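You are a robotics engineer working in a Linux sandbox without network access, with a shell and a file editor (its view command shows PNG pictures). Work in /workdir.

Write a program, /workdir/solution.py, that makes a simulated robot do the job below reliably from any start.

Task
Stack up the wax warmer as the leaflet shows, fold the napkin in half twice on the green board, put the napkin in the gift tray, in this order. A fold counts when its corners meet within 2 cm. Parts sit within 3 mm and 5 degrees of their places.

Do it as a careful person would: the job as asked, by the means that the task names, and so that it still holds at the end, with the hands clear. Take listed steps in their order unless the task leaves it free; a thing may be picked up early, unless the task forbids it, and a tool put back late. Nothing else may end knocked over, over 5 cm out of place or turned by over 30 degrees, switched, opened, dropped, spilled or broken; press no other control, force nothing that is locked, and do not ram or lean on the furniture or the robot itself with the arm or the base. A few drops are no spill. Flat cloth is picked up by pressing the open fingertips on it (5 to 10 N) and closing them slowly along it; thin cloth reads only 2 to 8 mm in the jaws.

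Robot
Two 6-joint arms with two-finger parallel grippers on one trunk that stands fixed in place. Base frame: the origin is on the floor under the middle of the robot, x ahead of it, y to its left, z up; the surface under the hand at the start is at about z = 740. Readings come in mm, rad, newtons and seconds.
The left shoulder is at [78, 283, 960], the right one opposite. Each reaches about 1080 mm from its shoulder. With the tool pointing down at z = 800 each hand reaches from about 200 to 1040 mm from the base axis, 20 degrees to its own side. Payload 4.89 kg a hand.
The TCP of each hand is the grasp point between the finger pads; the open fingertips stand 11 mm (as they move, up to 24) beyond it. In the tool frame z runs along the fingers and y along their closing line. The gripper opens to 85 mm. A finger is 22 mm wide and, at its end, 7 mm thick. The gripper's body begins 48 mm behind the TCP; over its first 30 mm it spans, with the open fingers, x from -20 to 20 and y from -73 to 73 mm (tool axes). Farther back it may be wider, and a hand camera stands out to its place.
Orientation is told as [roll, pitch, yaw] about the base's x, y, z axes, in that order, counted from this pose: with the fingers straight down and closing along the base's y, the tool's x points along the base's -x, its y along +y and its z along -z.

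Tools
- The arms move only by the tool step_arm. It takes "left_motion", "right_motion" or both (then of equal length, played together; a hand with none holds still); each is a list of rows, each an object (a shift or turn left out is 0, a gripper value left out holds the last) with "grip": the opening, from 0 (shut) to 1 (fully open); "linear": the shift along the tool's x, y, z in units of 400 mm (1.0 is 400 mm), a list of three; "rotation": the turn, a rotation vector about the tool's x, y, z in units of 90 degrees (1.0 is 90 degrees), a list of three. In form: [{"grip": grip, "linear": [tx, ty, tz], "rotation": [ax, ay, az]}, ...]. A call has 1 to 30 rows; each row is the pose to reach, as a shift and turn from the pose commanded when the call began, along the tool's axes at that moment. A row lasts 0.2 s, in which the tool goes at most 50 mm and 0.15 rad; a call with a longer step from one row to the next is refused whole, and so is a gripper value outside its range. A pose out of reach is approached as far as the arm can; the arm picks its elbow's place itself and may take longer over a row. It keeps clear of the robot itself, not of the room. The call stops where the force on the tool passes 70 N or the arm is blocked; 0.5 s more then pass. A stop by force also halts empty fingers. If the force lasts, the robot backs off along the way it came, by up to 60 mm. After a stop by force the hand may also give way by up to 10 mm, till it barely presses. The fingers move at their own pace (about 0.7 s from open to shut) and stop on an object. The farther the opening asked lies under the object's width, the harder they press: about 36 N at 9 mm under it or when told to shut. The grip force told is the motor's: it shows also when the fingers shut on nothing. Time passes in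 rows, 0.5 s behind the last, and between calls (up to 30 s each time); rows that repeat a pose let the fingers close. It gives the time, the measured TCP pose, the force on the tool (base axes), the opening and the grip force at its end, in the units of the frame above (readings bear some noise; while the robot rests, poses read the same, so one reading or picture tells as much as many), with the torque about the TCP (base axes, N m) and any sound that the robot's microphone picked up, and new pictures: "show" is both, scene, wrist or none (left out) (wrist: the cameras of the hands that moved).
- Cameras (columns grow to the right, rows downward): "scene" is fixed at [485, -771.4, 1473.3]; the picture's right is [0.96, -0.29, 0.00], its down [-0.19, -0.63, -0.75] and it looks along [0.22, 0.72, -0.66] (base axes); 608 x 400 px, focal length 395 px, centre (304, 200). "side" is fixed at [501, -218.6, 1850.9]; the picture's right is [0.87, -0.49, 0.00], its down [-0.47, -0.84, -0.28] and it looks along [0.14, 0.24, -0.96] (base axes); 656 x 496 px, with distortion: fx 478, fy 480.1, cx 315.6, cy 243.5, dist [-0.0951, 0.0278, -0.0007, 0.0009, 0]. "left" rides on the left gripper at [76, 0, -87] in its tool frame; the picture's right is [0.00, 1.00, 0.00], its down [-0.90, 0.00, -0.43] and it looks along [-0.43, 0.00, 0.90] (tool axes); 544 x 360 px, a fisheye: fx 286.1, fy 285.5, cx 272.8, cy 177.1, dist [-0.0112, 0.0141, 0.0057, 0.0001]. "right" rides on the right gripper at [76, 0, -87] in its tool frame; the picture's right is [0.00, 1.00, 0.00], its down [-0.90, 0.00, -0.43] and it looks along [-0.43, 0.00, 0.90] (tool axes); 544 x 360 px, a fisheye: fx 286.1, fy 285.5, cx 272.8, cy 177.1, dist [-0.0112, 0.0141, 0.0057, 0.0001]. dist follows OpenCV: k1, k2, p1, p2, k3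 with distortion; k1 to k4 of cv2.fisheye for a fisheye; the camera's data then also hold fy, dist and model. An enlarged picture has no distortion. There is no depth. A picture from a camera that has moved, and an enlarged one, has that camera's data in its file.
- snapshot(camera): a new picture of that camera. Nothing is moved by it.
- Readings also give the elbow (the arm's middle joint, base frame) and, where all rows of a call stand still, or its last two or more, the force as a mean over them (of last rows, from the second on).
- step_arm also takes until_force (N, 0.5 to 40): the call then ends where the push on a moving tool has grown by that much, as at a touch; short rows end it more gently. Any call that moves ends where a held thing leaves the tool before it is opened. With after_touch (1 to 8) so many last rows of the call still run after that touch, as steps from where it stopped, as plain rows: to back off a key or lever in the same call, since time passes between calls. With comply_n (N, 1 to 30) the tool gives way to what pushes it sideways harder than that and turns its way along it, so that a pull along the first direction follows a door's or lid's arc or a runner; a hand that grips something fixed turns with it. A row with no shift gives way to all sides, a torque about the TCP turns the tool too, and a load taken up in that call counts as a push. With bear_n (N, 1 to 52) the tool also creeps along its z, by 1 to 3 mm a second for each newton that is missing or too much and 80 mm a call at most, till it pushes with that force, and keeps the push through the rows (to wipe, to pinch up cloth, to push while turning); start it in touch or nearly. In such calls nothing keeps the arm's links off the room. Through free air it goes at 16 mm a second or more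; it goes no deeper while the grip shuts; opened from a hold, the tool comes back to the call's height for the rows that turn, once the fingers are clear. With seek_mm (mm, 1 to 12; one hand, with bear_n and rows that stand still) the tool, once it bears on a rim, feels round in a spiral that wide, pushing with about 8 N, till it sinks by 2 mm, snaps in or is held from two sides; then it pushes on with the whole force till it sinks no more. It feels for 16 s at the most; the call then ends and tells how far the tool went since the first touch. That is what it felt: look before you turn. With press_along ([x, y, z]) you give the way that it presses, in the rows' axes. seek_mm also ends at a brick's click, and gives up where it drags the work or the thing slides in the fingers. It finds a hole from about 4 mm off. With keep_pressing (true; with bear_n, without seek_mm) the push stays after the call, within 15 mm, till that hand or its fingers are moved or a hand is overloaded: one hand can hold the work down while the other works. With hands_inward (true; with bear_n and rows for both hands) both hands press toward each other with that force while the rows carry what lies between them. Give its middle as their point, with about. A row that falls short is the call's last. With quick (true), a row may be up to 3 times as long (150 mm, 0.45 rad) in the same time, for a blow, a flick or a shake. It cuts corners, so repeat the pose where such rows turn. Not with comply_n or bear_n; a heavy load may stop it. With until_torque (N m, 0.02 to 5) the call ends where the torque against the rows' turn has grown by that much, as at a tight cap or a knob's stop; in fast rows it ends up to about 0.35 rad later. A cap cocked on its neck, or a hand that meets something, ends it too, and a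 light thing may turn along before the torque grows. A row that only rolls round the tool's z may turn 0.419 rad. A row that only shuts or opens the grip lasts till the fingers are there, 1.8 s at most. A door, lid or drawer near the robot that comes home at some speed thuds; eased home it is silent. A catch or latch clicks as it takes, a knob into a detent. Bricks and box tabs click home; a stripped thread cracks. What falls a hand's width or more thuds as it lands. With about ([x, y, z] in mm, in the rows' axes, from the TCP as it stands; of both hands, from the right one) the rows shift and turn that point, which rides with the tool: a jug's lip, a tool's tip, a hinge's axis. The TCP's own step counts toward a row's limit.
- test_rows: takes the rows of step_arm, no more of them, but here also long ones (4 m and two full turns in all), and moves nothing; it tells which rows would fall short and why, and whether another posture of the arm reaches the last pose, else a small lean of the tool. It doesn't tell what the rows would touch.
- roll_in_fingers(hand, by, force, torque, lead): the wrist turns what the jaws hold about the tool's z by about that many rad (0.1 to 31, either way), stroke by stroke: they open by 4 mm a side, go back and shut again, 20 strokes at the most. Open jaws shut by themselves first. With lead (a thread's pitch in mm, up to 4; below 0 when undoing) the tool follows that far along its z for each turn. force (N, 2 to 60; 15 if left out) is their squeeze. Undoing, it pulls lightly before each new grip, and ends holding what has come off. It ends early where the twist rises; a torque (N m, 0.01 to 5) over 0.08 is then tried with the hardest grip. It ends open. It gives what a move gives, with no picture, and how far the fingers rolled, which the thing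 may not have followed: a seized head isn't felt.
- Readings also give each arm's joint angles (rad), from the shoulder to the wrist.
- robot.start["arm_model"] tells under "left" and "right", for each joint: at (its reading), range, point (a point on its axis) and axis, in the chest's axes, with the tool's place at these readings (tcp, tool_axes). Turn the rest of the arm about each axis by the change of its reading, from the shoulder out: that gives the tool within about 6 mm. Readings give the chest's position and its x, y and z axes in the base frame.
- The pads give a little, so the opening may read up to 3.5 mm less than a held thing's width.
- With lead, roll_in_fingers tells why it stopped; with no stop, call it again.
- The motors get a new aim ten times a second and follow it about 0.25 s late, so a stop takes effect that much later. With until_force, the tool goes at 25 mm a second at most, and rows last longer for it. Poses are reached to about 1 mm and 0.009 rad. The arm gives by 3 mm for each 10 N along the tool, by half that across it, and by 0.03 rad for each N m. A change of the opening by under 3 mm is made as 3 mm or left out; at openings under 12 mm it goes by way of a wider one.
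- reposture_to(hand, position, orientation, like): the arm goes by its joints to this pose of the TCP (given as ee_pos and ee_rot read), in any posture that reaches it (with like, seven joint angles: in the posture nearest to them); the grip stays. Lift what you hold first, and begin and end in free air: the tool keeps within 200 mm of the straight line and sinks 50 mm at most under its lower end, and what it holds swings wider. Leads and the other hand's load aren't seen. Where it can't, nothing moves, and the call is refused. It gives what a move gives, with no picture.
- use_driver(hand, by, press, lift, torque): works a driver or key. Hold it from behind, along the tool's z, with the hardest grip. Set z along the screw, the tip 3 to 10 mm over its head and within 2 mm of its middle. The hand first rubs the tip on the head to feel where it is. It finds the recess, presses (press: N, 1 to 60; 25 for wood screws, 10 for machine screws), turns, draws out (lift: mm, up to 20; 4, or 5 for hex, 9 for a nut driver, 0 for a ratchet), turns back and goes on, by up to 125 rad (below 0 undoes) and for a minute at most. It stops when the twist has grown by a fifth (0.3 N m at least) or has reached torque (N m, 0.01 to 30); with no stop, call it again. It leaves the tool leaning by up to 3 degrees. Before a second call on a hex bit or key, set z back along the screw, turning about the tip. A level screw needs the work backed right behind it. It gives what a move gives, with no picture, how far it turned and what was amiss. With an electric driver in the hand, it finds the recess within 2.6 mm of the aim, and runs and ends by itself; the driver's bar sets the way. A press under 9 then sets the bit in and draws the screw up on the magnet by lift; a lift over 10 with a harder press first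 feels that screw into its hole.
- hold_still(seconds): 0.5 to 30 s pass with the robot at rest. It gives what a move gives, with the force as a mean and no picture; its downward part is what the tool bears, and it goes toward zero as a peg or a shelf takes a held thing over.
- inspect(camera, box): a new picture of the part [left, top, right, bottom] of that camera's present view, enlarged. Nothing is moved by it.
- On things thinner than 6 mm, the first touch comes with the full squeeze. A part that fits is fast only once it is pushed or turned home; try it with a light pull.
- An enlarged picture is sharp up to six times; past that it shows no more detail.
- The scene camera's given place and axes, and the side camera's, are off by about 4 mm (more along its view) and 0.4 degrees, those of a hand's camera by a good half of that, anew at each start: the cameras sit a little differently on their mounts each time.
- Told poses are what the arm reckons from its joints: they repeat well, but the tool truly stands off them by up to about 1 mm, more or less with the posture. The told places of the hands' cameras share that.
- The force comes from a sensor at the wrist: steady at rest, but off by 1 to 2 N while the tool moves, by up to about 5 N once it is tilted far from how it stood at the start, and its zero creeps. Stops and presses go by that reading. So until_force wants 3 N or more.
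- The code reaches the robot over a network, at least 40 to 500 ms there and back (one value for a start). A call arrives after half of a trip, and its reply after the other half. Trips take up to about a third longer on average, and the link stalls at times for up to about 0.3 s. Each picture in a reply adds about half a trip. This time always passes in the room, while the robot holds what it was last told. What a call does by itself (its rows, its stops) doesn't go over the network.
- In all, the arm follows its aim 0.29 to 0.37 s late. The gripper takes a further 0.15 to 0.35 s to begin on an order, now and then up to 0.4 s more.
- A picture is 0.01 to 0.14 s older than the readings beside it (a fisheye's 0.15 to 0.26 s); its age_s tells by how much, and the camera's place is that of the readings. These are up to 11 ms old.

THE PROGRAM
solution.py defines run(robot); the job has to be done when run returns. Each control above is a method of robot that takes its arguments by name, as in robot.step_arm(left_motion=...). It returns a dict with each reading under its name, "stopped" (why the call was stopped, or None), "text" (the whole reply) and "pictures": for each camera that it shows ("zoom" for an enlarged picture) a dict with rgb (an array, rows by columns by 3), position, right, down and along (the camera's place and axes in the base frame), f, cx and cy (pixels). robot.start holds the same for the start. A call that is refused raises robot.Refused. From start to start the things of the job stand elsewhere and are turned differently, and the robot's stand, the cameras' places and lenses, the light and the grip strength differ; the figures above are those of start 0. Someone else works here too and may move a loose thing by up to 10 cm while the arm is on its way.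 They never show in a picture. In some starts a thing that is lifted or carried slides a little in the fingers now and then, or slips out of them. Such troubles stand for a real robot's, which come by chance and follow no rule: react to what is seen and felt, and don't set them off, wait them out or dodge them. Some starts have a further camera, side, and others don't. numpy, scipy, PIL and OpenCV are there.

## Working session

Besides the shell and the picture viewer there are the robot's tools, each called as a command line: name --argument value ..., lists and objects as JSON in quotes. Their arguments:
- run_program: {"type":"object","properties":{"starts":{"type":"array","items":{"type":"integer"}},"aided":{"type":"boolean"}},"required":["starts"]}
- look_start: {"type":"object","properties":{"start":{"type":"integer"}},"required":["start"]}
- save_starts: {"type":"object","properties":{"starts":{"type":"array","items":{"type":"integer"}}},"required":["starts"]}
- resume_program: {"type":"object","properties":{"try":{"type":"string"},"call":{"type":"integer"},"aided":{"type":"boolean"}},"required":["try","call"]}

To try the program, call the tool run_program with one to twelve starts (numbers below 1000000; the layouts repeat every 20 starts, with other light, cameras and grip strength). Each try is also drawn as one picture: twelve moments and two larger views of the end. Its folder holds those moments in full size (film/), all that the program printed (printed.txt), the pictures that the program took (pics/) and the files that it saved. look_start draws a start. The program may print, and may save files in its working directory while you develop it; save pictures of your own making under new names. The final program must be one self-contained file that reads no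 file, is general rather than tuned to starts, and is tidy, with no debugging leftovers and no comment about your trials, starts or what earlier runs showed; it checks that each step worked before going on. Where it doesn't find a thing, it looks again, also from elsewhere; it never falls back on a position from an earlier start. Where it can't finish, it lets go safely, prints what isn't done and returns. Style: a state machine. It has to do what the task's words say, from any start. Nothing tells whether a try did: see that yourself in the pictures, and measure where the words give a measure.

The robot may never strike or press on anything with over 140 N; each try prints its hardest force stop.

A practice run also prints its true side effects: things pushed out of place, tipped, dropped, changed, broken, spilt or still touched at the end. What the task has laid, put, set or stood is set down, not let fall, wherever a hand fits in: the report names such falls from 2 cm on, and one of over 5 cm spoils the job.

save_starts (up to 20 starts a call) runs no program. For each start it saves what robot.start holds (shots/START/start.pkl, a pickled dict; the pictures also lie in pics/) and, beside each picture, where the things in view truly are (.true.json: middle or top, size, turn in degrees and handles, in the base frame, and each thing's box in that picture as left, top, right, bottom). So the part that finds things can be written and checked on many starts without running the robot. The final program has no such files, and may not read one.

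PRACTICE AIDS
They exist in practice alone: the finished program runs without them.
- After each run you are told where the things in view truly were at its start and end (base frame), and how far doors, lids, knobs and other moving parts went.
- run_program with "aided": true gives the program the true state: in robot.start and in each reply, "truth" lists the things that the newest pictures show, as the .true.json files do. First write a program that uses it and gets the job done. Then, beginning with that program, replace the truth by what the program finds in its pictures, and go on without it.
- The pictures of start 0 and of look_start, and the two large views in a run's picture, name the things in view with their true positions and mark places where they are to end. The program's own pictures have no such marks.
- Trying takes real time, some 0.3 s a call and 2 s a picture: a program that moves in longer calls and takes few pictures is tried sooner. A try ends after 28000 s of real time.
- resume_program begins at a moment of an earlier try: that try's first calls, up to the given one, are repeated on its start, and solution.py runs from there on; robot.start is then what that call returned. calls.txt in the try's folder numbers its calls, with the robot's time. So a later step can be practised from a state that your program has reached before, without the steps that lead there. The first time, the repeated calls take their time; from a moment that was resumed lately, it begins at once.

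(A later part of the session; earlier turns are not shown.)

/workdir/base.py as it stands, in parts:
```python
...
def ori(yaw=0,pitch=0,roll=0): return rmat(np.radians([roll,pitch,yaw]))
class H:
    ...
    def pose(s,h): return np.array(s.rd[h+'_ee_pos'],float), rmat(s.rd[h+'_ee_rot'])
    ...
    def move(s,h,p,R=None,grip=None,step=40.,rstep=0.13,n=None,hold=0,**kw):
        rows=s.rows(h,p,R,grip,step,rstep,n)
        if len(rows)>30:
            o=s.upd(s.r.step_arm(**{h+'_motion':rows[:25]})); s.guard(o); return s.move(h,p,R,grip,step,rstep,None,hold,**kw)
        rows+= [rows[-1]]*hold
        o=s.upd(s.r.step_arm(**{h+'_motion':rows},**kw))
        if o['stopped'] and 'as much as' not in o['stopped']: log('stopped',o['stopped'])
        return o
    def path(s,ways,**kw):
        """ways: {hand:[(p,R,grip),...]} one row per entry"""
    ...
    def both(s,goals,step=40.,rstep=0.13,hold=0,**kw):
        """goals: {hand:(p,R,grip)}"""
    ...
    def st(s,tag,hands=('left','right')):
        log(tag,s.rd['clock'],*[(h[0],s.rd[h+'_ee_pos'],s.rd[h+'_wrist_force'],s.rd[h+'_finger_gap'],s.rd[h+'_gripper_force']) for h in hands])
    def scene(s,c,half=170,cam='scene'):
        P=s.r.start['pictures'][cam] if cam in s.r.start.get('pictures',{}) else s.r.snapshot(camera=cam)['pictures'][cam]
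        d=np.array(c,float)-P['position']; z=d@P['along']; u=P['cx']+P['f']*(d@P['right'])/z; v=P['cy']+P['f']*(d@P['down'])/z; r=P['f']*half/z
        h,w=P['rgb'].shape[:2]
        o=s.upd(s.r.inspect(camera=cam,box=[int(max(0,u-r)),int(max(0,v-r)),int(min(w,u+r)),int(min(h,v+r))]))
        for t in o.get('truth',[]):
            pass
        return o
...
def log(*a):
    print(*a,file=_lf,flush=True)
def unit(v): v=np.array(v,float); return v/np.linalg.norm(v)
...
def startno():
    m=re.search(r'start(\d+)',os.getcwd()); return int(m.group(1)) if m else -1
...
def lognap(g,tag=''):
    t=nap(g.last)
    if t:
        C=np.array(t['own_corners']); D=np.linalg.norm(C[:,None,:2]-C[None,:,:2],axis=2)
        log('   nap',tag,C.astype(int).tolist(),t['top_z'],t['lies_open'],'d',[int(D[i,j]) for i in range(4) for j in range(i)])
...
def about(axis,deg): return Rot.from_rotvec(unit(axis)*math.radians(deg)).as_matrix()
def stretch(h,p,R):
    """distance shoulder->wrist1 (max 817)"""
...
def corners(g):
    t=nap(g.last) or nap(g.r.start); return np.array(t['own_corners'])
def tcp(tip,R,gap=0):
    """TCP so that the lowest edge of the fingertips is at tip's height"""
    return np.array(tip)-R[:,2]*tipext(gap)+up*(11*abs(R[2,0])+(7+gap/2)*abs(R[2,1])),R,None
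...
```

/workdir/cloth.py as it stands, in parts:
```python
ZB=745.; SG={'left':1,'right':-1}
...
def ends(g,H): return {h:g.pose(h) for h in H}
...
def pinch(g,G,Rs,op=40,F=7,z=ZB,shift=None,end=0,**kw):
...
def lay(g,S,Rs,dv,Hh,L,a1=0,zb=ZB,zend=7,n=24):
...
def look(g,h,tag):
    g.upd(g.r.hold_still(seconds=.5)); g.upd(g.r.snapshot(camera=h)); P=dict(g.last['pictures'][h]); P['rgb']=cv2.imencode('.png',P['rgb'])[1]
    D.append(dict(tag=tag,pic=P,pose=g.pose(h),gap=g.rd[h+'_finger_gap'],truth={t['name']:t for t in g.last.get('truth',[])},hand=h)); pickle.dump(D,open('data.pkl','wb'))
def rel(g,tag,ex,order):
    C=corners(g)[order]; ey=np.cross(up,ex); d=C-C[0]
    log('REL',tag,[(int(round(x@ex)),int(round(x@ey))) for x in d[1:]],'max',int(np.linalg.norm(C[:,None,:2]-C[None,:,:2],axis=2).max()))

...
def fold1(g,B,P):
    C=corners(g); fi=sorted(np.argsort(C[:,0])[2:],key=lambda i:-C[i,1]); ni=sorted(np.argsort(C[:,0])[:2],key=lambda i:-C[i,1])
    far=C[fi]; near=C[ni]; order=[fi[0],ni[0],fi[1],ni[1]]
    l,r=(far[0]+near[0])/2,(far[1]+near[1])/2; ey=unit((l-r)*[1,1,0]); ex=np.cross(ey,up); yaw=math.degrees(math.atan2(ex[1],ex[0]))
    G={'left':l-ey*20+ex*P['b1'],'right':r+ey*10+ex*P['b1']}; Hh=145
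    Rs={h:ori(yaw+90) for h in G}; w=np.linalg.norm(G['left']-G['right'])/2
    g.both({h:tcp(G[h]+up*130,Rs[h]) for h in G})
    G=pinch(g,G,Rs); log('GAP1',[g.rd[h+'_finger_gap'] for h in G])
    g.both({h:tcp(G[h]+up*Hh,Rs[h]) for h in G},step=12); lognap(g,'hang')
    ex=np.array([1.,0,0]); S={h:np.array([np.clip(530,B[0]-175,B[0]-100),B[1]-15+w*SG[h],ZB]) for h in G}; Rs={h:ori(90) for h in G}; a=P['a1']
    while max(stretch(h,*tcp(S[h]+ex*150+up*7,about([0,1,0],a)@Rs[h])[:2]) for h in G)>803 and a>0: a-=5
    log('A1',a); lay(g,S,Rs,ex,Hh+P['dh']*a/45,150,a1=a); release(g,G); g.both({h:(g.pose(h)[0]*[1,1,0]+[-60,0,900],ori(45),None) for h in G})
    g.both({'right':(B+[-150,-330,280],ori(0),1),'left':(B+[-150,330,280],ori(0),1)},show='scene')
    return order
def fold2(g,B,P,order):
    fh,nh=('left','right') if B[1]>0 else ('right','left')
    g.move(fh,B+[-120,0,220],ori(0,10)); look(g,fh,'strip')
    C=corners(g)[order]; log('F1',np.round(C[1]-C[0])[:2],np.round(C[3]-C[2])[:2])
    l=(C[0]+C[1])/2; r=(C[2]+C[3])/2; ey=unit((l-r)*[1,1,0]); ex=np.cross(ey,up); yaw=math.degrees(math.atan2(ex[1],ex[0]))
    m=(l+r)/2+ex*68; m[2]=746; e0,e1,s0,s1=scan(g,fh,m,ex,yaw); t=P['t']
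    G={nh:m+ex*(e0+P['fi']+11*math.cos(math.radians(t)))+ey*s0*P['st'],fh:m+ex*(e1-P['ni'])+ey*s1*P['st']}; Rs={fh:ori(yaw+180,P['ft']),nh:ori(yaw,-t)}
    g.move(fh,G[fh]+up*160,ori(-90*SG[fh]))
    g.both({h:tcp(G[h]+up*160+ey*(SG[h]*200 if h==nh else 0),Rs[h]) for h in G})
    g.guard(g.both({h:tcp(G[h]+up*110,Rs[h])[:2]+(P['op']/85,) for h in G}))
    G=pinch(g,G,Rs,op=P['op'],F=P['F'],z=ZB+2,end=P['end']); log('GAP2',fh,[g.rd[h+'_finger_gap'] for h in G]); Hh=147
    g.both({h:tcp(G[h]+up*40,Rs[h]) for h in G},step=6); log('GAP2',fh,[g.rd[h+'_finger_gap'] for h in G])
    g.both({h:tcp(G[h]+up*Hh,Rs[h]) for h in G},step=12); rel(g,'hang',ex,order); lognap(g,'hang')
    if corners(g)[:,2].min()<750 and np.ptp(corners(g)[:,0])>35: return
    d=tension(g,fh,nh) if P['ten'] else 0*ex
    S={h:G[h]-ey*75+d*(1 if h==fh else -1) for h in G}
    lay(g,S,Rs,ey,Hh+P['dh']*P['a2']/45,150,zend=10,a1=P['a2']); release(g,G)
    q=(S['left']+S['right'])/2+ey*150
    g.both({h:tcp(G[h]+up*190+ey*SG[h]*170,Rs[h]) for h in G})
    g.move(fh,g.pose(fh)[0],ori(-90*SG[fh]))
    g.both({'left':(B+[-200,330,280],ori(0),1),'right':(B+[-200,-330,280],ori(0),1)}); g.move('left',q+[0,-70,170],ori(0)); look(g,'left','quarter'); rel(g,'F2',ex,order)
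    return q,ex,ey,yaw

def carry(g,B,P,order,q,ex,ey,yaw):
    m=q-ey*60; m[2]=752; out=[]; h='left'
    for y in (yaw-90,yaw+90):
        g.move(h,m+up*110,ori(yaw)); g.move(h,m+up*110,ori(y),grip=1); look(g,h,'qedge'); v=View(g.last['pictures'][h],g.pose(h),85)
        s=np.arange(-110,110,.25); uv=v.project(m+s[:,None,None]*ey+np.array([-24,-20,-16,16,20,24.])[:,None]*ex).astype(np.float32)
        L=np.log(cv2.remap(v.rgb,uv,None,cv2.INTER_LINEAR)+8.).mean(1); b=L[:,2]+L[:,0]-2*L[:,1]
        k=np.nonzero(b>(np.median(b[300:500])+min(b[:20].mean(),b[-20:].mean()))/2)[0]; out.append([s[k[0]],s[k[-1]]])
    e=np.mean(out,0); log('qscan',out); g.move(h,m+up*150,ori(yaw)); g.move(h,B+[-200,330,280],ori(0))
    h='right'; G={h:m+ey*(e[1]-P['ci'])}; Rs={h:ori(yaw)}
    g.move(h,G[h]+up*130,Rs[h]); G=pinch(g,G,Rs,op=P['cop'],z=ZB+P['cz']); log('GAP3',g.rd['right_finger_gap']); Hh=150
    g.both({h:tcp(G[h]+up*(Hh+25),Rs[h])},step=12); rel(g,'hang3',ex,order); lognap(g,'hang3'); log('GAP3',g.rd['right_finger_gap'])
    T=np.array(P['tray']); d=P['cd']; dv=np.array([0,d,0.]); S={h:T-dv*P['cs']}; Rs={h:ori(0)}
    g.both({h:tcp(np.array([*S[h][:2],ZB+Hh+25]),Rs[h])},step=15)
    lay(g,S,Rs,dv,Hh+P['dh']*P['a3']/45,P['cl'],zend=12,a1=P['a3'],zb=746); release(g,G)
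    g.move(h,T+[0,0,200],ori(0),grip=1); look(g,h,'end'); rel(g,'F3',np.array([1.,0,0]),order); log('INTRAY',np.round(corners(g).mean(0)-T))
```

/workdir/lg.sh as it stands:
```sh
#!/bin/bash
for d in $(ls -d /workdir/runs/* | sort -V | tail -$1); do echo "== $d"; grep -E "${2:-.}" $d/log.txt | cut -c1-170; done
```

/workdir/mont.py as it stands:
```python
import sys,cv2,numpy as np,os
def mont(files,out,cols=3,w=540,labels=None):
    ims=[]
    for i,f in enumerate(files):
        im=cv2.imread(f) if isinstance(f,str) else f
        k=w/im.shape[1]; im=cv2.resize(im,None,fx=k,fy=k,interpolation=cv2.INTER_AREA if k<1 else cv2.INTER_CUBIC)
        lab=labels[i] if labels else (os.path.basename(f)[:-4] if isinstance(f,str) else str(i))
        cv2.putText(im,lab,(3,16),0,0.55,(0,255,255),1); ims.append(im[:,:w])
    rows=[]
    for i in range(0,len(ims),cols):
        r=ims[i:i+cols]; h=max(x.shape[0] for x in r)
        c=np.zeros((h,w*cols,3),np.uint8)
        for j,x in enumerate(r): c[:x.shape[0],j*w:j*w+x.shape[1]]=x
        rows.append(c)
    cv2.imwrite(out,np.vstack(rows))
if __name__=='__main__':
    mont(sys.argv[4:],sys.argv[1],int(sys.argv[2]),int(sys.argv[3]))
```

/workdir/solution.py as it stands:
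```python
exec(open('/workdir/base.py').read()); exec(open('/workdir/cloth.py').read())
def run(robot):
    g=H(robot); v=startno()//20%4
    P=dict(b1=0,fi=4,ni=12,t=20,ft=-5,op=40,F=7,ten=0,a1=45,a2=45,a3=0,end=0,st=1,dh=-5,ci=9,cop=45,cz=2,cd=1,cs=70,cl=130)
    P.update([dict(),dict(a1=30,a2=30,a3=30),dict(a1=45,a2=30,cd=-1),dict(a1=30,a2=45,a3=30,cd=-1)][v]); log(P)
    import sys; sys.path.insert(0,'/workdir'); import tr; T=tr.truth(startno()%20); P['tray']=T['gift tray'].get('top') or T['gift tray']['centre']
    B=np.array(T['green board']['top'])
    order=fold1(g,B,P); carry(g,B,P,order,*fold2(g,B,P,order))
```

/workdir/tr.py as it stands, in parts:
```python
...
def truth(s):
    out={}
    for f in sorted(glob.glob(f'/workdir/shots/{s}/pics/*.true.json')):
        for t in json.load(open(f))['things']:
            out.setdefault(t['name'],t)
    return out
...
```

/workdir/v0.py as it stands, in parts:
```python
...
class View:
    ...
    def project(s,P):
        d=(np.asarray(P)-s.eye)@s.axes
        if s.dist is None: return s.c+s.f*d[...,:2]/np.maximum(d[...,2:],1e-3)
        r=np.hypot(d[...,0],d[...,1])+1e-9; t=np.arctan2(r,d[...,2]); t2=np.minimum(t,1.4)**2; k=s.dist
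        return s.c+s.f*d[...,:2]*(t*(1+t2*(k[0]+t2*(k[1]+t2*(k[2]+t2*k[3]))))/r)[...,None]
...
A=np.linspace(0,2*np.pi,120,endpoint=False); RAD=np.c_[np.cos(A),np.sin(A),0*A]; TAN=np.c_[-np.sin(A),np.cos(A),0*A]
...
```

View /workdir/view/a.png

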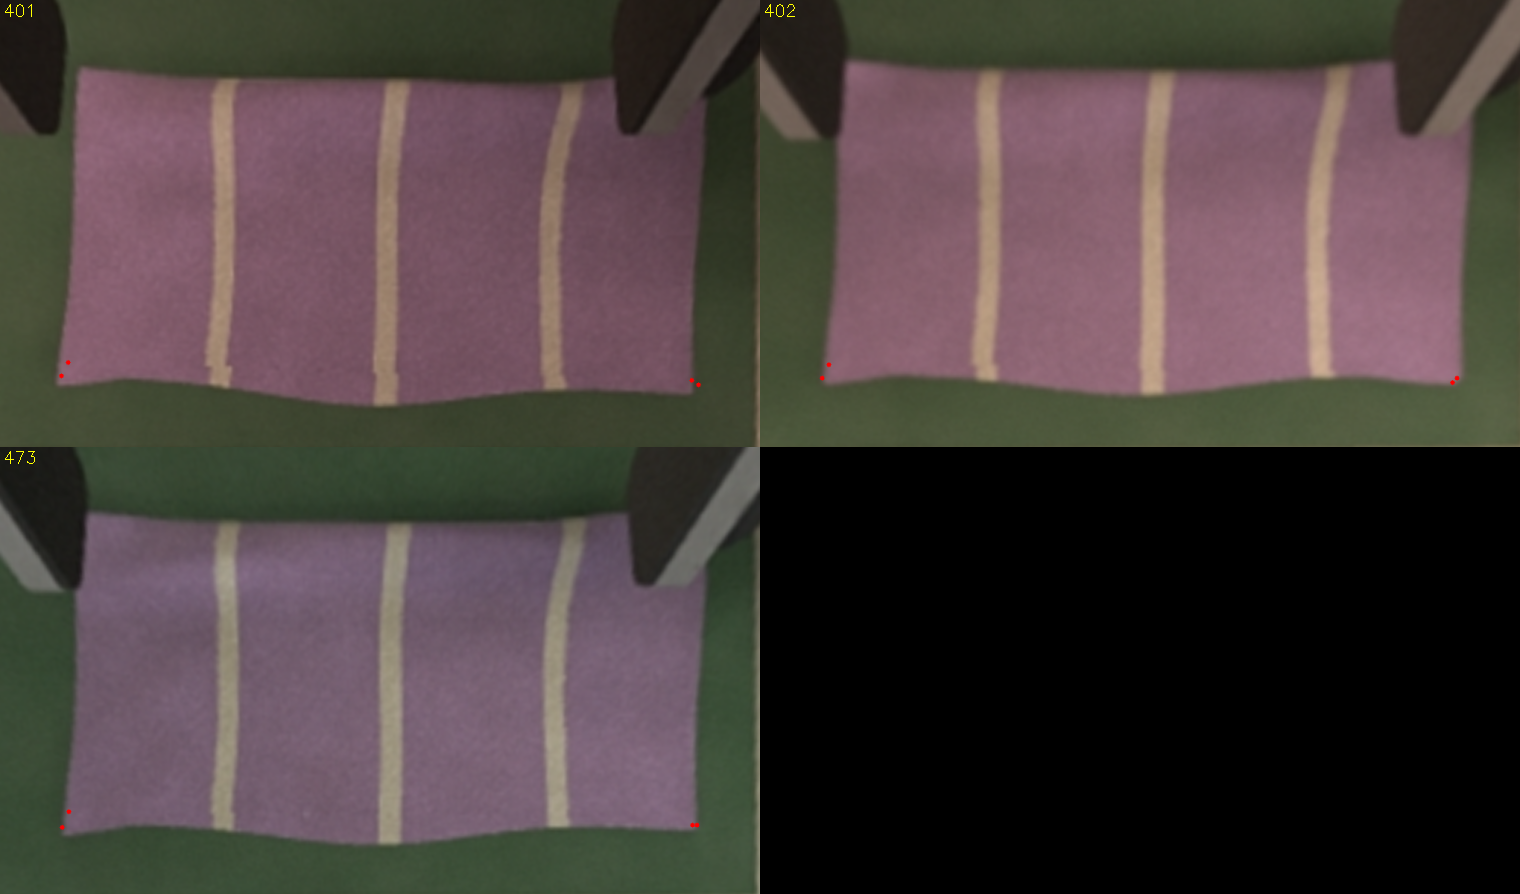

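```bash
cd /workdir && python3 - <<'E'
s=open('cloth.py').read()
i=s.index('def lay'); j=s.index('D=[]')
s=s[:i]+'''def lay(g,S,Rs,dv,Hh,L,A,zb=ZB,zend=7,n=24,aend=0):
    ax=np.cross(up,dv); W={}; used={}
    for h in S:
        W[h]=[]; cap=A[h]
        for t in np.linspace(0,1,n+1):
            q=S[h]+dv*np.interp(t,[0,.3,1],[0,.3*L,L]); q[2]=zb+np.interp(t,[0,.3,1],[Hh-A[h]*.1,Hh*.72-A[h]*.1,zend])
            a=min(cap,np.interp(t,[0,.45,1],[A[h],A[h],aend]))
            while a>0 and stretch(h,*tcp(q,about(ax,a)@Rs[h])[:2])>803: a-=1
            cap=a; W[h].append(tcp(q,about(ax,a)@Rs[h])); used.setdefault(h,[]).append(int(a))
    log('TILT',[used[h][::6] for h in used])
    g.both({h:W[h][0] for h in S},step=10,rstep=.08,hold=4); lognap(g,'prelay')
    g.path({h:W[h][1:] for h in S}); g.st('laid',S); lognap(g)
def release(g,hands,op=34):
    Q=ends(g,hands)
    g.path({h:[(Q[h][0]+up*(2+op/8*abs(Q[h][1][2,1]))*min(i,4),Q[h][1],op/85*min(i,4)/4) for i in range(1,7)] for h in hands})
    g.both({h:(g.pose(h)[0]+up*50,Q[h][1],None) for h in hands},step=12); lognap(g,'free')

'''+s[j:]
i=s.index("; a=P['a1']"); j=s.index("    g.both({'right':(B+[-150")
s=s[:i]+"\n    lay(g,S,Rs,ex,Hh,150,{h:P['a1'] for h in G}); release(g,G)\n"+s[j:]
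s=s.replace("lay(g,S,Rs,ey,Hh+P['dh']*P['a2']/45,150,zend=10,a1=P['a2'])","lay(g,S,Rs,ey,Hh,150,{fh:P['af'],nh:P['an']},zend=10)")
s=s.replace("np.clip(530,B[0]-175,B[0]-100)","np.clip(480,B[0]-180,B[0]-100)")
i=s.index('def carry')
s=s[:i]+'''def outline(g,m,d,yaw):
    out=[]; h='left'; n=np.cross(up,d)
    for y in (yaw-90,yaw+90):
        g.move(h,m+up*110,ori(yaw)); g.move(h,m+up*110,ori(y),grip=1); look(g,h,'qedge'); v=View(g.last['pictures'][h],g.pose(h),85)
        s=np.arange(-100,100,.25); uv=v.project(m+s[:,None,None]*d+np.array([-24,-20,-16,16,20,24.])[:,None]*n).astype(np.float32)
        L=np.log(cv2.remap(v.rgb,uv,None,cv2.INTER_LINEAR)+8.).mean(1); b=L[:,2]+L[:,0]-2*L[:,1]
        k=np.nonzero(b>np.median(b[300:500])*.3+.7*min(b[:20].mean(),b[-20:].mean()))[0]; out.append([float(s[k[0]]),float(s[k[-1]])])
    log('qscan',out); g.move(h,m+up*150,ori(yaw)); return np.mean(out,0)
def carry(g,B,P,order,q,ex,ey,yaw):
    m=q-ey*60; m[2]=750; mode=P['mode']; d=ex if mode=='C' else ey
    e=outline(g,m,d,yaw); g.move('left',B+[-200,330,280],ori(0)); op=P['cop']
    h='right'; G={h:m+d*(e[1]-P['ci']+op/2)}; y0=yaw+(90 if mode=='C' else 0); Rs={h:ori(y0)}
    g.move(h,G[h]+up*130,Rs[h]); G=pinch(g,G,Rs,op=op,shift=-d*op/2); log('GAP3',g.rd['right_finger_gap']); Hh=150; rel(g,'pinch3',ex,order)
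    T=np.array(P['tray'])
    if mode=='A':
        g.both({h:tcp(G[h]+up*(Hh+25),Rs[h])},step=12); rel(g,'hang3',ex,order); lognap(g,'hang3'); log('GAP3',g.rd['right_finger_gap'])
        dv=np.array([0,1,0.]); S={h:T-dv*P['cs']}; Rs={h:ori(0)}
        g.both({h:tcp(np.array([*S[h][:2],ZB+Hh+25]),Rs[h])},step=15); g.scene(S[h]+up*90,130)
        lay(g,S,Rs,dv,Hh,P['cl'],{h:0},zend=12,zb=746); release(g,G)
    else:
        p0=G[h]; p3=np.array([T[0],T[1]-62,ZB]); p1=p0+d*70+[0,-40,0]; p2=p3+[0,200,0]; W=[]
        pts=np.array([(1-t)**3*p0+3*t*(1-t)**2*p1+3*t*t*(1-t)*p2+t**3*p3 for t in np.linspace(0,1,200)]); sl=np.r_[0,np.cumsum(np.linalg.norm(np.diff(pts,axis=0),axis=1))]
        tail=p0-d*80; n=int(sl[-1]/12)
        for s in np.linspace(0,sl[-1],n+1)[1:]:
            p=np.array([np.interp(s,sl,pts[:,k]) for k in range(3)]); u=unit(p-tail); tail=p-u*80
            W.append(tcp(p+up*np.interp(s,[0,90,sl[-1]-70,sl[-1]],[0,P['dz'],P['dz'],14]),ori(math.degrees(math.atan2(u[1],u[0]))+90)))
        for i in range(0,n,14): g.path({h:W[i:i+14]}); g.scene(g.pose(h)[0]-up*50,170); rel(g,'drag',g.pose(h)[1][:,1],order)
        release(g,G)
    g.move(h,T+[0,0,200],ori(0),grip=1); look(g,h,'end'); rel(g,'F3',np.array([1.,0,0]) if mode=='A' else np.array([0,-1.,0]),order); log('INTRAY',np.round(corners(g).mean(0)-T))
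'''
open('cloth.py','w').write(s)
open('solution.py','w').write('''exec(open('/workdir/base.py').read()); exec(open('/workdir/cloth.py').read())
def run(robot):
    g=H(robot); v=startno()//20%4
    P=dict(b1=0,fi=8,ni=12,t=20,ft=-5,op=40,F=7,ten=0,a1=80,an=40,af=0,end=0,st=1,ci=20,cop=36,cs=70,cl=130,mode='A',dz=55)
    P.update([dict(),dict(mode='C',an=30,af=30),dict(an=30,af=-20,ci=30,cop=46),dict(mode='C',a1=60,ci=28,cop=46)][v]); log(P)
    import sys; sys.path.insert(0,'/workdir'); import tr; T=tr.truth(startno()%20); P['tray']=T['gift tray'].get('top') or T['gift tray']['centre']
    B=np.array(T['green board']['top'])
    order=fold1(g,B,P); carry(g,B,P,order,*fold2(g,B,P,order))
''')
E
cat > sm.sh <<'E'
#!/bin/bash
./lg.sh $1 "${2:-TILT|F1|REL|GAP[23]|stopped|Error}" | tr '\n' ' ' | sed 's/== \/workdir\/runs\//\n/g' | sed 's/REL //g; s/, /,/g'; echo
E
chmod +x sm.sh
```

```text
(no output)
```

run_program --starts '[481,482,505,507,526,530,549,553]' --aided true

```text
start 481: the program ran to its end; ended at 187 s after 76 calls; force stops 0; side effects: none; picture: runs/023_start481/film.png
truly, at the start (base frame, mm): warmer foot middle [736.0, 329.0, 750.0], turned 72.0 degrees; tealight cup middle [767.0, 620.0, 749.0], turned 41.0 degrees; tealight middle [591.0, 537.0, 756.0], turned -24.0 degrees; warmer sleeve middle [611.0, 356.0, 775.0], turned 21.0 degrees; copper collar middle [894.0, 340.0, 749.0], turned 63.0 degrees; melting dish middle [899.0, 557.0, 750.0], turned 68.0 degrees; wax tart middle [640.0, 441.0, 748.0], turned -170.0 degrees; pierced dome middle [812.0, 477.0, 760.0], turned 91.0 degrees; napkin middle [730.0, 75.0, 744.0], its own corners [[581.0, 217.0, 745.0], [587.0, -64.0, 745.0], [871.0, -62.0, 745.0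], [864.0, 219.0, 745.0]], 100% lying open; green board top [710.0, 80.0, 744.0], turned -90.0 degrees; gift tray top [674.0, -235.0, 745.0], turned -93.0 degrees; gift tray middle [674.0, -235.0, 751.0], turned -93.0 degrees
truly, at the end (base frame, mm): warmer foot middle [736.0, 329.0, 750.0], turned 72.0 degrees; tealight cup middle [767.0, 620.0, 749.0], turned 41.0 degrees; tealight middle [591.0, 537.0, 756.0], turned -24.0 degrees; warmer sleeve middle [611.0, 356.0, 775.0], turned 21.0 degrees; copper collar middle [894.0, 340.0, 749.0], turned 63.0 degrees; melting dish middle [899.0, 557.0, 750.0], turned 68.0 degrees; wax tart middle [640.0, 441.0, 748.0], turned -170.0 degrees; pierced dome middle [812.0, 477.0, 760.0], turned 91.0 degrees; napkin middle [687.0, -233.0, 754.0], its own corners [[628.0, -293.0, 746.0], [616.0, -299.0, 749.0], [627.0, -301.0, 747.0], [621.0, -302.0, 746.0]], 26% lying open; green board top [710.0, 80.0, 744.0], turned -90.0 degrees; gift tray top [674.0, -235.0, 745.0], turned -93.0 degrees; gift tray middle [674.0, -235.0, 751.0], turned -93.0 degrees

start 482: the program ran to its end; ended at 186 s after 77 calls; force stops 0; side effects: none; picture: runs/023_start482/film.png
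truly, at the start (base frame, mm): warmer foot middle [743.0, 181.0, 750.0], turned 16.0 degrees; tealight cup middle [598.0, 156.0, 749.0], turned 165.0 degrees; tealight middle [848.0, 404.0, 756.0], turned -18.0 degrees; warmer sleeve middle [710.0, 287.0, 775.0], turned -91.0 degrees; copper collar middle [896.0, 222.0, 749.0], turned 101.0 degrees; melting dish middle [928.0, 312.0, 750.0], turned 38.0 degrees; wax tart middle [628.0, 260.0, 748.0], turned 148.0 degrees; pierced dome middle [624.0, 411.0, 760.0], turned 13.0 degrees; napkin middle [749.0, -82.0, 744.0], its own corners [[588.0, 46.0, 745.0], [619.0, -233.0, 745.0], [902.0, -206.0, 745.0], [870.0, 74.0, 745.0]], 100% lying open; green board top [760.0, -70.0, 744.0], turned -90.0 degrees; gift tray top [684.0, -377.0, 745.0], turned -92.0 degrees; gift tray middle [684.0, -377.0, 751.0], turned -92.0 degrees
truly, at the end (base frame, mm): warmer foot middle [743.0, 181.0, 750.0], turned 16.0 degrees; tealight cup middle [598.0, 156.0, 749.0], turned 165.0 degrees; tealight middle [848.0, 404.0, 756.0], turned -18.0 degrees; warmer sleeve middle [710.0, 287.0, 775.0], turned -91.0 degrees; copper collar middle [896.0, 222.0, 749.0], turned 101.0 degrees; melting dish middle [928.0, 312.0, 750.0], turned 38.0 degrees; wax tart middle [628.0, 260.0, 748.0], turned 148.0 degrees; pierced dome middle [624.0, 411.0, 760.0], turned 13.0 degrees; napkin middle [686.0, -369.0, 749.0], its own corners [[605.0, -421.0, 746.0], [628.0, -449.0, 746.0], [630.0, -441.0, 746.0], [619.0, -431.0, 746.0]], 28% lying open; green board top [760.0, -70.0, 744.0], turned -90.0 degrees; gift tray top [684.0, -377.0, 745.0], turned -92.0 degrees; gift tray middle [684.0, -377.0, 751.0], turned -92.0 degrees

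start 505: the program ran to its end; ended at 182 s after 77 calls; force stops 0; side effects: none; picture: runs/023_start505/film.png
truly, at the start (base frame, mm): warmer foot middle [593.0, 191.0, 750.0], turned -23.0 degrees; tealight cup middle [488.0, 136.0, 749.0], turned 76.0 degrees; tealight middle [547.0, 314.0, 756.0], turned 45.0 degrees; warmer sleeve middle [652.0, 431.0, 775.0], turned 28.0 degrees; copper collar middle [773.0, 224.0, 749.0], turned -44.0 degrees; melting dish middle [819.0, 115.0, 750.0], turned -3.0 degrees; wax tart middle [730.0, 115.0, 748.0], turned -89.0 degrees; pierced dome middle [810.0, 401.0, 760.0], turned -162.0 degrees; napkin middle [630.0, -131.0, 744.0], its own corners [[488.0, 18.0, 745.0], [481.0, -263.0, 745.0], [764.0, -275.0, 745.0], [771.0, 6.0, 745.0]], 100% lying open; green board top [660.0, -120.0, 744.0], turned -90.0 degrees; gift tray top [609.0, -428.0, 745.0], turned -96.0 degrees; gift tray middle [609.0, -428.0, 751.0], turned -96.0 degrees; wax tablet middle [655.0, 620.0, 789.0], turned -82.0 degrees; folded class t-shirt middle [702.0, 627.0, 771.0], turned -89.0 degrees; folded class t-shirt middle [694.0, 619.0, 750.0], turned -91.0 degrees
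truly, at the end (base frame, mm): warmer foot middle [593.0, 191.0, 750.0], turned -23.0 degrees; tealight cup middle [488.0, 136.0, 749.0], turned 76.0 degrees; tealight middle [547.0, 314.0, 756.0], turned 45.0 degrees; warmer sleeve middle [652.0, 431.0, 775.0], turned 28.0 degrees; copper collar middle [773.0, 224.0, 749.0], turned -44.0 degrees; melting dish middle [819.0, 115.0, 750.0], turned -3.0 degrees; wax tart middle [730.0, 115.0, 748.0], turned -89.0 degrees; pierced dome middle [810.0, 401.0, 760.0], turned -162.0 degrees; napkin middle [573.0, -113.0, 748.0], its own corners [[493.0, -139.0, 745.0], [504.0, -178.0, 747.0], [507.0, -179.0, 746.0], [505.0, -179.0, 745.0]], 26% lying open; green board top [660.0, -120.0, 744.0], turned -90.0 degrees; gift tray top [609.0, -428.0, 745.0], turned -96.0 degrees; gift tray middle [609.0, -428.0, 751.0], turned -96.0 degrees

start 507: the program ran to its end; ended at 188 s after 78 calls; force stops 0; side effects: none; picture: runs/023_start507/film.png
truly, at the start (base frame, mm): warmer foot middle [636.0, 286.0, 750.0], turned -152.0 degrees; tealight cup middle [746.0, 153.0, 749.0], turned -97.0 degrees; tealight middle [785.0, 236.0, 756.0], turned 50.0 degrees; warmer sleeve middle [760.0, 330.0, 775.0], turned -53.0 degrees; copper collar middle [746.0, 481.0, 749.0], turned 53.0 degrees; melting dish middle [876.0, 267.0, 750.0], turned 101.0 degrees; wax tart middle [632.0, 447.0, 748.0], turned -145.0 degrees; pierced dome middle [875.0, 364.0, 760.0], turned 10.0 degrees; napkin middle [780.0, -79.0, 744.0], its own corners [[626.0, 58.0, 745.0], [642.0, -222.0, 745.0], [925.0, -212.0, 745.0], [909.0, 69.0, 745.0]], 100% lying open; green board top [760.0, -70.0, 744.0], turned -90.0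 degrees; gift tray top [787.0, -393.0, 745.0], turned -84.0 degrees; wax tablet middle [755.0, 670.0, 789.0], turned -82.0 degrees; folded class t-shirt middle [802.0, 677.0, 771.0], turned -89.0 degrees; folded class t-shirt middle [794.0, 669.0, 750.0], turned -91.0 degrees; gift tray middle [787.0, -393.0, 751.0], turned -84.0 degrees
truly, at the end (base frame, mm): warmer foot middle [636.0, 286.0, 750.0], turned -152.0 degrees; tealight cup middle [746.0, 153.0, 749.0], turned -97.0 degrees; tealight middle [785.0, 236.0, 756.0], turned 50.0 degrees; warmer sleeve middle [760.0, 330.0, 775.0], turned -53.0 degrees; copper collar middle [746.0, 481.0, 749.0], turned 53.0 degrees; melting dish middle [876.0, 267.0, 750.0], turned 101.0 degrees; wax tart middle [632.0, 447.0, 748.0], turned -145.0 degrees; pierced dome middle [875.0, 364.0, 760.0], turned 10.0 degrees; napkin middle [677.0, -63.0, 747.0], its own corners [[593.0, -115.0, 745.0], [609.0, -130.0, 749.0], [612.0, -131.0, 748.0], [607.0, -125.0, 745.0]], 28% lying open; green board top [760.0, -70.0, 744.0], turned -90.0 degrees; gift tray top [787.0, -393.0, 745.0], turned -84.0 degrees; gift tray middle [787.0, -393.0, 751.0], turned -84.0 degrees

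start 526: the program ran to its end; ended at 182 s after 77 calls; force stops 0; side effects: none; picture: runs/023_start526/film.png
truly, at the start (base frame, mm): warmer foot middle [709.0, 308.0, 750.0], turned -37.0 degrees; tealight cup middle [599.0, 502.0, 749.0], turned -176.0 degrees; tealight middle [584.0, 269.0, 756.0], turned 93.0 degrees; warmer sleeve middle [700.0, 556.0, 775.0], turned -8.0 degrees; copper collar middle [850.0, 349.0, 749.0], turned -26.0 degrees; melting dish middle [605.0, 421.0, 750.0], turned -99.0 degrees; wax tart middle [778.0, 411.0, 748.0], turned 89.0 degrees; pierced dome middle [831.0, 536.0, 760.0], turned 85.0 degrees; napkin middle [736.0, 24.0, 744.0], its own corners [[586.0, 165.0, 745.0], [594.0, -116.0, 745.0], [878.0, -112.0, 745.0], [869.0, 169.0, 745.0]], 100% lying open; green board top [710.0, 30.0, 744.0], turned -90.0 degrees; gift tray top [684.0, -283.0, 745.0], turned -83.0 degrees; gift tray middle [684.0, -283.0, 751.0], turned -83.0 degrees
truly, at the end (base frame, mm): warmer foot middle [709.0, 308.0, 750.0], turned -37.0 degrees; tealight cup middle [599.0, 502.0, 749.0], turned -176.0 degrees; tealight middle [584.0, 269.0, 756.0], turned 93.0 degrees; warmer sleeve middle [700.0, 556.0, 775.0], turned -8.0 degrees; copper collar middle [850.0, 349.0, 749.0], turned -26.0 degrees; melting dish middle [605.0, 421.0, 750.0], turned -99.0 degrees; wax tart middle [778.0, 411.0, 748.0], turned 89.0 degrees; pierced dome middle [831.0, 536.0, 760.0], turned 85.0 degrees; napkin middle [645.0, -69.0, 760.0], its own corners [[576.0, -44.0, 745.0], [582.0, -75.0, 746.0], [595.0, -75.0, 745.0], [584.0, -46.0, 744.0]], 20% lying open; green board top [710.0, 30.0, 744.0], turned -90.0 degrees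; gift tray top [684.0, -283.0, 745.0], turned -83.0 degrees; gift tray middle [684.0, -283.0, 751.0], turned -83.0 degrees

start 530: the program ran to its end; ended at 204 s after 78 calls; force stops 0; side effects: none; picture: runs/023_start530/film.png
truly, at the start (base frame, mm): warmer foot middle [633.0, 242.0, 750.0], turned 112.0 degrees; tealight cup middle [524.0, 439.0, 749.0], turned -129.0 degrees; tealight middle [470.0, 275.0, 756.0], turned 38.0 degrees; warmer sleeve middle [775.0, 291.0, 775.0], turned -74.0 degrees; copper collar middle [683.0, 357.0, 749.0], turned -85.0 degrees; melting dish middle [802.0, 190.0, 750.0], turned 80.0 degrees; wax tart middle [647.0, 528.0, 748.0], turned 32.0 degrees; pierced dome middle [782.0, 395.0, 760.0], turned -149.0 degrees; napkin middle [598.0, -9.0, 744.0], its own corners [[453.0, 138.0, 745.0], [451.0, -144.0, 745.0], [735.0, -151.0, 745.0], [736.0, 131.0, 745.0]], 100% lying open; green board top [610.0, -20.0, 744.0], turned -90.0 degrees; gift tray top [586.0, -322.0, 745.0], turned -87.0 degrees; gift tray middle [586.0, -322.0, 751.0], turned -87.0 degrees; wax tablet middle [605.0, 720.0, 789.0], turned -82.0 degrees; folded class t-shirt middle [652.0, 727.0, 771.0], turned -89.0 degrees; folded class t-shirt middle [644.0, 719.0, 750.0], turned -91.0 degrees
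truly, at the end (base frame, mm): warmer foot middle [633.0, 242.0, 750.0], turned 112.0 degrees; tealight cup middle [524.0, 439.0, 749.0], turned -129.0 degrees; tealight middle [470.0, 275.0, 756.0], turned 38.0 degrees; warmer sleeve middle [775.0, 291.0, 775.0], turned -74.0 degrees; copper collar middle [683.0, 357.0, 749.0], turned -85.0 degrees; melting dish middle [802.0, 190.0, 750.0], turned 80.0 degrees; wax tart middle [647.0, 528.0, 748.0], turned 32.0 degrees; pierced dome middle [782.0, 395.0, 760.0], turned -149.0 degrees; napkin middle [586.0, -316.0, 753.0], its own corners [[553.0, -386.0, 746.0], [541.0, -394.0, 749.0], [529.0, -401.0, 748.0], [543.0, -398.0, 746.0]], 26% lying open; green board top [610.0, -20.0, 744.0], turned -90.0 degrees; gift tray top [586.0, -322.0, 745.0], turned -87.0 degrees; gift tray middle [586.0, -322.0, 751.0], turned -87.0 degrees

start 549: the program ran to its end; ended at 177 s after 79 calls; force stops 0; side effects: none; picture: runs/023_start549/film.png
truly, at the start (base frame, mm): warmer foot middle [758.0, 332.0, 750.0], turned -146.0 degrees; tealight cup middle [597.0, 308.0, 749.0], turned -103.0 degrees; tealight middle [688.0, 456.0, 756.0], turned -16.0 degrees; warmer sleeve middle [624.0, 563.0, 775.0], turned -122.0 degrees; copper collar middle [879.0, 326.0, 749.0], turned 35.0 degrees; melting dish middle [921.0, 452.0, 750.0], turned -92.0 degrees; wax tart middle [628.0, 374.0, 748.0], turned 143.0 degrees; pierced dome middle [803.0, 498.0, 760.0], turned 72.0 degrees; napkin middle [762.0, 63.0, 744.0], its own corners [[623.0, 215.0, 745.0], [610.0, -66.0, 745.0], [893.0, -84.0, 745.0], [906.0, 197.0, 745.0]], 100% lying open; green board top [760.0, 80.0, 744.0], turned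 -90.0 degrees; gift tray top [696.0, -245.0, 745.0], turned -94.0 degrees; gift tray middle [696.0, -245.0, 751.0], turned -94.0 degrees
truly, at the end (base frame, mm): warmer foot middle [758.0, 332.0, 750.0], turned -146.0 degrees; tealight cup middle [597.0, 308.0, 749.0], turned -103.0 degrees; tealight middle [688.0, 456.0, 756.0], turned -16.0 degrees; warmer sleeve middle [624.0, 563.0, 775.0], turned -122.0 degrees; copper collar middle [879.0, 326.0, 749.0], turned 35.0 degrees; melting dish middle [921.0, 452.0, 750.0], turned -92.0 degrees; wax tart middle [628.0, 374.0, 748.0], turned 143.0 degrees; pierced dome middle [803.0, 498.0, 760.0], turned 72.0 degrees; napkin middle [708.0, -232.0, 752.0], its own corners [[745.0, -111.0, 776.0], [630.0, -199.0, 758.0], [629.0, -201.0, 757.0], [731.0, -119.0, 775.0]], 31% lying open; green board top [760.0, 80.0, 744.0], turned -90.0 degrees; gift tray top [696.0, -245.0, 745.0], turned -94.0 degrees; gift tray middle [696.0, -245.0, 751.0], turned -94.0 degrees

start 553: the program ran to its end; ended at 180 s after 79 calls; force stops 0; side effects: none; picture: runs/023_start553/film.png
truly, at the start (base frame, mm): warmer foot middle [763.0, 259.0, 750.0], turned -79.0 degrees; tealight cup middle [645.0, 275.0, 749.0], turned 24.0 degrees; tealight middle [970.0, 331.0, 756.0], turned 123.0 degrees; warmer sleeve middle [681.0, 406.0, 775.0], turned -102.0 degrees; copper collar middle [864.0, 216.0, 749.0], turned -91.0 degrees; melting dish middle [862.0, 313.0, 750.0], turned 92.0 degrees; wax tart middle [861.0, 447.0, 748.0], turned 42.0 degrees; pierced dome middle [955.0, 425.0, 760.0], turned 161.0 degrees; napkin middle [736.0, -41.0, 744.0], its own corners [[593.0, 108.0, 745.0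], [587.0, -173.0, 745.0], [870.0, -185.0, 745.0], [876.0, 97.0, 745.0]], 100% lying open; green board top [760.0, -20.0, 744.0], turned -90.0 degrees; gift tray top [707.0, -343.0, 745.0], turned -87.0 degrees; gift tray middle [707.0, -343.0, 751.0], turned -87.0 degrees
truly, at the end (base frame, mm): warmer foot middle [763.0, 259.0, 750.0], turned -79.0 degrees; tealight cup middle [645.0, 275.0, 749.0], turned 24.0 degrees; tealight middle [970.0, 331.0, 756.0], turned 123.0 degrees; warmer sleeve middle [681.0, 406.0, 775.0], turned -102.0 degrees; copper collar middle [864.0, 216.0, 749.0], turned -91.0 degrees; melting dish middle [862.0, 313.0, 750.0], turned 92.0 degrees; wax tart middle [861.0, 447.0, 748.0], turned 42.0 degrees; pierced dome middle [955.0, 425.0, 760.0], turned 161.0 degrees; napkin middle [719.0, -340.0, 750.0], its own corners [[755.0, -223.0, 785.0], [662.0, -305.0, 752.0], [666.0, -295.0, 752.0], [742.0, -229.0, 781.0]], 33% lying open; green board top [760.0, -20.0, 744.0], turned -90.0 degrees; gift tray top [707.0, -343.0, 745.0], turned -87.0 degrees; gift tray middle [707.0, -343.0, 751.0], turned -87.0 degrees
```

```bash
cd /workdir; ./sm.sh 8; F=""; for d in runs/023*; do F="$F $(ls $d/pics/*_left.png | tail -3 | head -1) $(ls $d/pics/*_right.png | tail -1)"; done; python3 mont.py view/a.png 4 400 $F
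```

```text
023_start481 TILT [[80,80,72,36,0],[80,72,61,36,0]] F1 [3. 3.] [6. 4.] GAP2 left [4.4,4.8] GAP2 left [2.0,2.4] hang [(-1,0),(9,-26),(2,-22)] max 27 TILT [[40,40,36,18,0],[0,0,0,0,0]] F2 [(-1,-1),(5,-12),(6,-53)] max 53 GAP3 3.2 pinch3 [(-2,-4),(6,-13),(7,-49)] max 49 hang3 [(7,0),(10,-9),(4,-18)] max 18 GAP3 2.0 TILT [[0,0,0,0,0]] F3 [(7,9),(6,1),(-5,3)] max 13 
023_start482 TILT [[63,54,46,36,0],[80,73,62,36,0]] F1 [-6.  4.] [-3.  2.] GAP2 right [6.8,5.6] GAP2 right [3.2,2.4] hang [(-5,2),(8,-19),(3,-16)] max 24 TILT [[40,40,36,18,0],[0,0,0,0,0]] F2 [(-10,7),(4,-4),(3,-6)] max 18 GAP3 3.2 pinch3 [(-10,6),(5,-2),(3,-5)] max 17 hang3 [(-11,8),(10,-9),(3,-15)] max 27 GAP3 2.8 TILT [[0,0,0,0,0]] F3 [(-14,10),(11,-10),(9,-18)] max 36 
023_start505 TILT [[80,77,66,36,0],[80,80,72,36,0]] F1 [-7.  4.] [-2.  2.] GAP2 right [2.4,2.4] GAP2 right [2.4,2.4] hang [(-20,33),(8,-17),(-10,-18)] max 57 TILT [[30,30,27,13,0],[30,30,27,13,0]] F2 [(-13,39),(3,0),(-2,3)] max 42 GAP3 0.0 pinch3 [(-15,39),(2,-1),(-3,2)] max 43 drag [(42,4),(0,-2),(1,1)] max 42 drag [(39,15),(0,-2),(1,1)] max 42 drag [(39,14),(0,-2),(1,1)] max 42 F3 [(-40,-12),(0,2),(-1,-1)] max 42 
023_start507 TILT [[63,54,46,36,0],[80,73,62,36,0]] F1 [-6.  5.] [-2.  2.] GAP2 right [6.8,2.3] GAP2 right [2.7,2.3] hang [(-12,2),(9,-13),(6,-18)] max 26 TILT [[30,30,27,13,0],[30,30,27,13,0]] F2 [(-14,9),(6,-7),(2,-6)] max 25 GAP3 0.0 pinch3 [(-14,9),(6,-6),(3,-6)] max 25 drag [(15,9),(-8,-2),(-5,0)] max 24 drag [(11,13),(-6,-5),(-5,-2)] max 24 drag [(10,14),(-6,-5),(-5,-2)] max 24 F3 [(-10,-14),(6,5),(5,2)] max 24 
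023_start526 TILT [[80,80,70,36,0],[80,80,68,36,0]] F1 [-7.  1.] [4. 1.] GAP2 left [2.7,1.5] GAP2 left [2.4,1.5] hang [(-1,1),(13,-14),(11,-14)] max 20 TILT [[30,30,27,13,0],[-20,-20,-20,-20,-20]] F2 [(-8,2),(11,-29),(-2,-29)] max 36 GAP3 0.0 pinch3 [(-8,2),(11,-29),(-2,-29)] max 36 hang3 [(-8,2),(11,-29),(-2,-29)] max 36 GAP3 0.0 TILT [[0,0,0,0,0]] F3 [(-8,2),(11,-29),(-2,-29)] max 36 
023_start530 TILT [[80,80,72,36,0],[80,80,72,36,0]] F1 [4. 3.] [8. 3.] GAP2 right [2.6,1.6] GAP2 right [1.9,1.6] hang [(17,-2),(-11,-18),(9,-21)] max 32 TILT [[30,30,27,13,0],[-20,-20,-20,-20,-20]] F2 [(24,1),(-18,5),(-6,-7)] max 42 GAP3 1.9 pinch3 [(19,5),(-18,1),(-9,0)] max 37 hang3 [(13,5),(-11,-5),(1,-5)] max 26 GAP3 1.9 TILT [[0,0,0,0,0]] F3 [(10,12),(-14,-3),(-2,4)] max 28 
023_start549 TILT [[60,60,54,27,0],[60,57,48,27,0]] F1 [-8.  2.] [1. 1.] GAP2 left [6.6,2.7] GAP2 left [3.1,2.7] hang [(-9,8),(9,-13),(0,-15)] max 27 TILT [[40,40,36,18,0],[0,0,0,0,0]] F2 [(-10,6),(8,-7),(1,-7)] max 22 GAP3 2.0 pinch3 [(-10,6),(8,-7),(4,-8)] max 22 drag [(10,-6),(-38,19),(-37,19)] max 54 drag [(8,-12),(-93,85),(-92,84)] max 140 drag [(9,-13),(-89,96),(-88,95)] max 146 F3 [(-8,14),(82,-102),(80,-101)] max 146 
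023_start553 TILT [[60,60,51,27,0],[60,60,54,27,0]] F1 [-9.  3.] [-2.  2.] GAP2 right [4.0,4.3] GAP2 right [3.6,2.3] hang [(-6,8),(10,-8),(-6,-27)] max 35 TILT [[40,40,36,18,0],[0,0,0,0,0]] F2 [(-14,7),(2,-6),(-2,-4)] max 20 GAP3 2.3 pinch3 [(-13,8),(2,-6),(3,-6)] max 21 drag [(9,-11),(-51,31),(-63,35)] max 85 drag [(8,-11),(-81,72),(-91,76)] max 132 drag [(9,-12),(-78,70),(-89,74)] max 130 F3 [(-6,13),(66,-76),(76,-80)] max 123 
```

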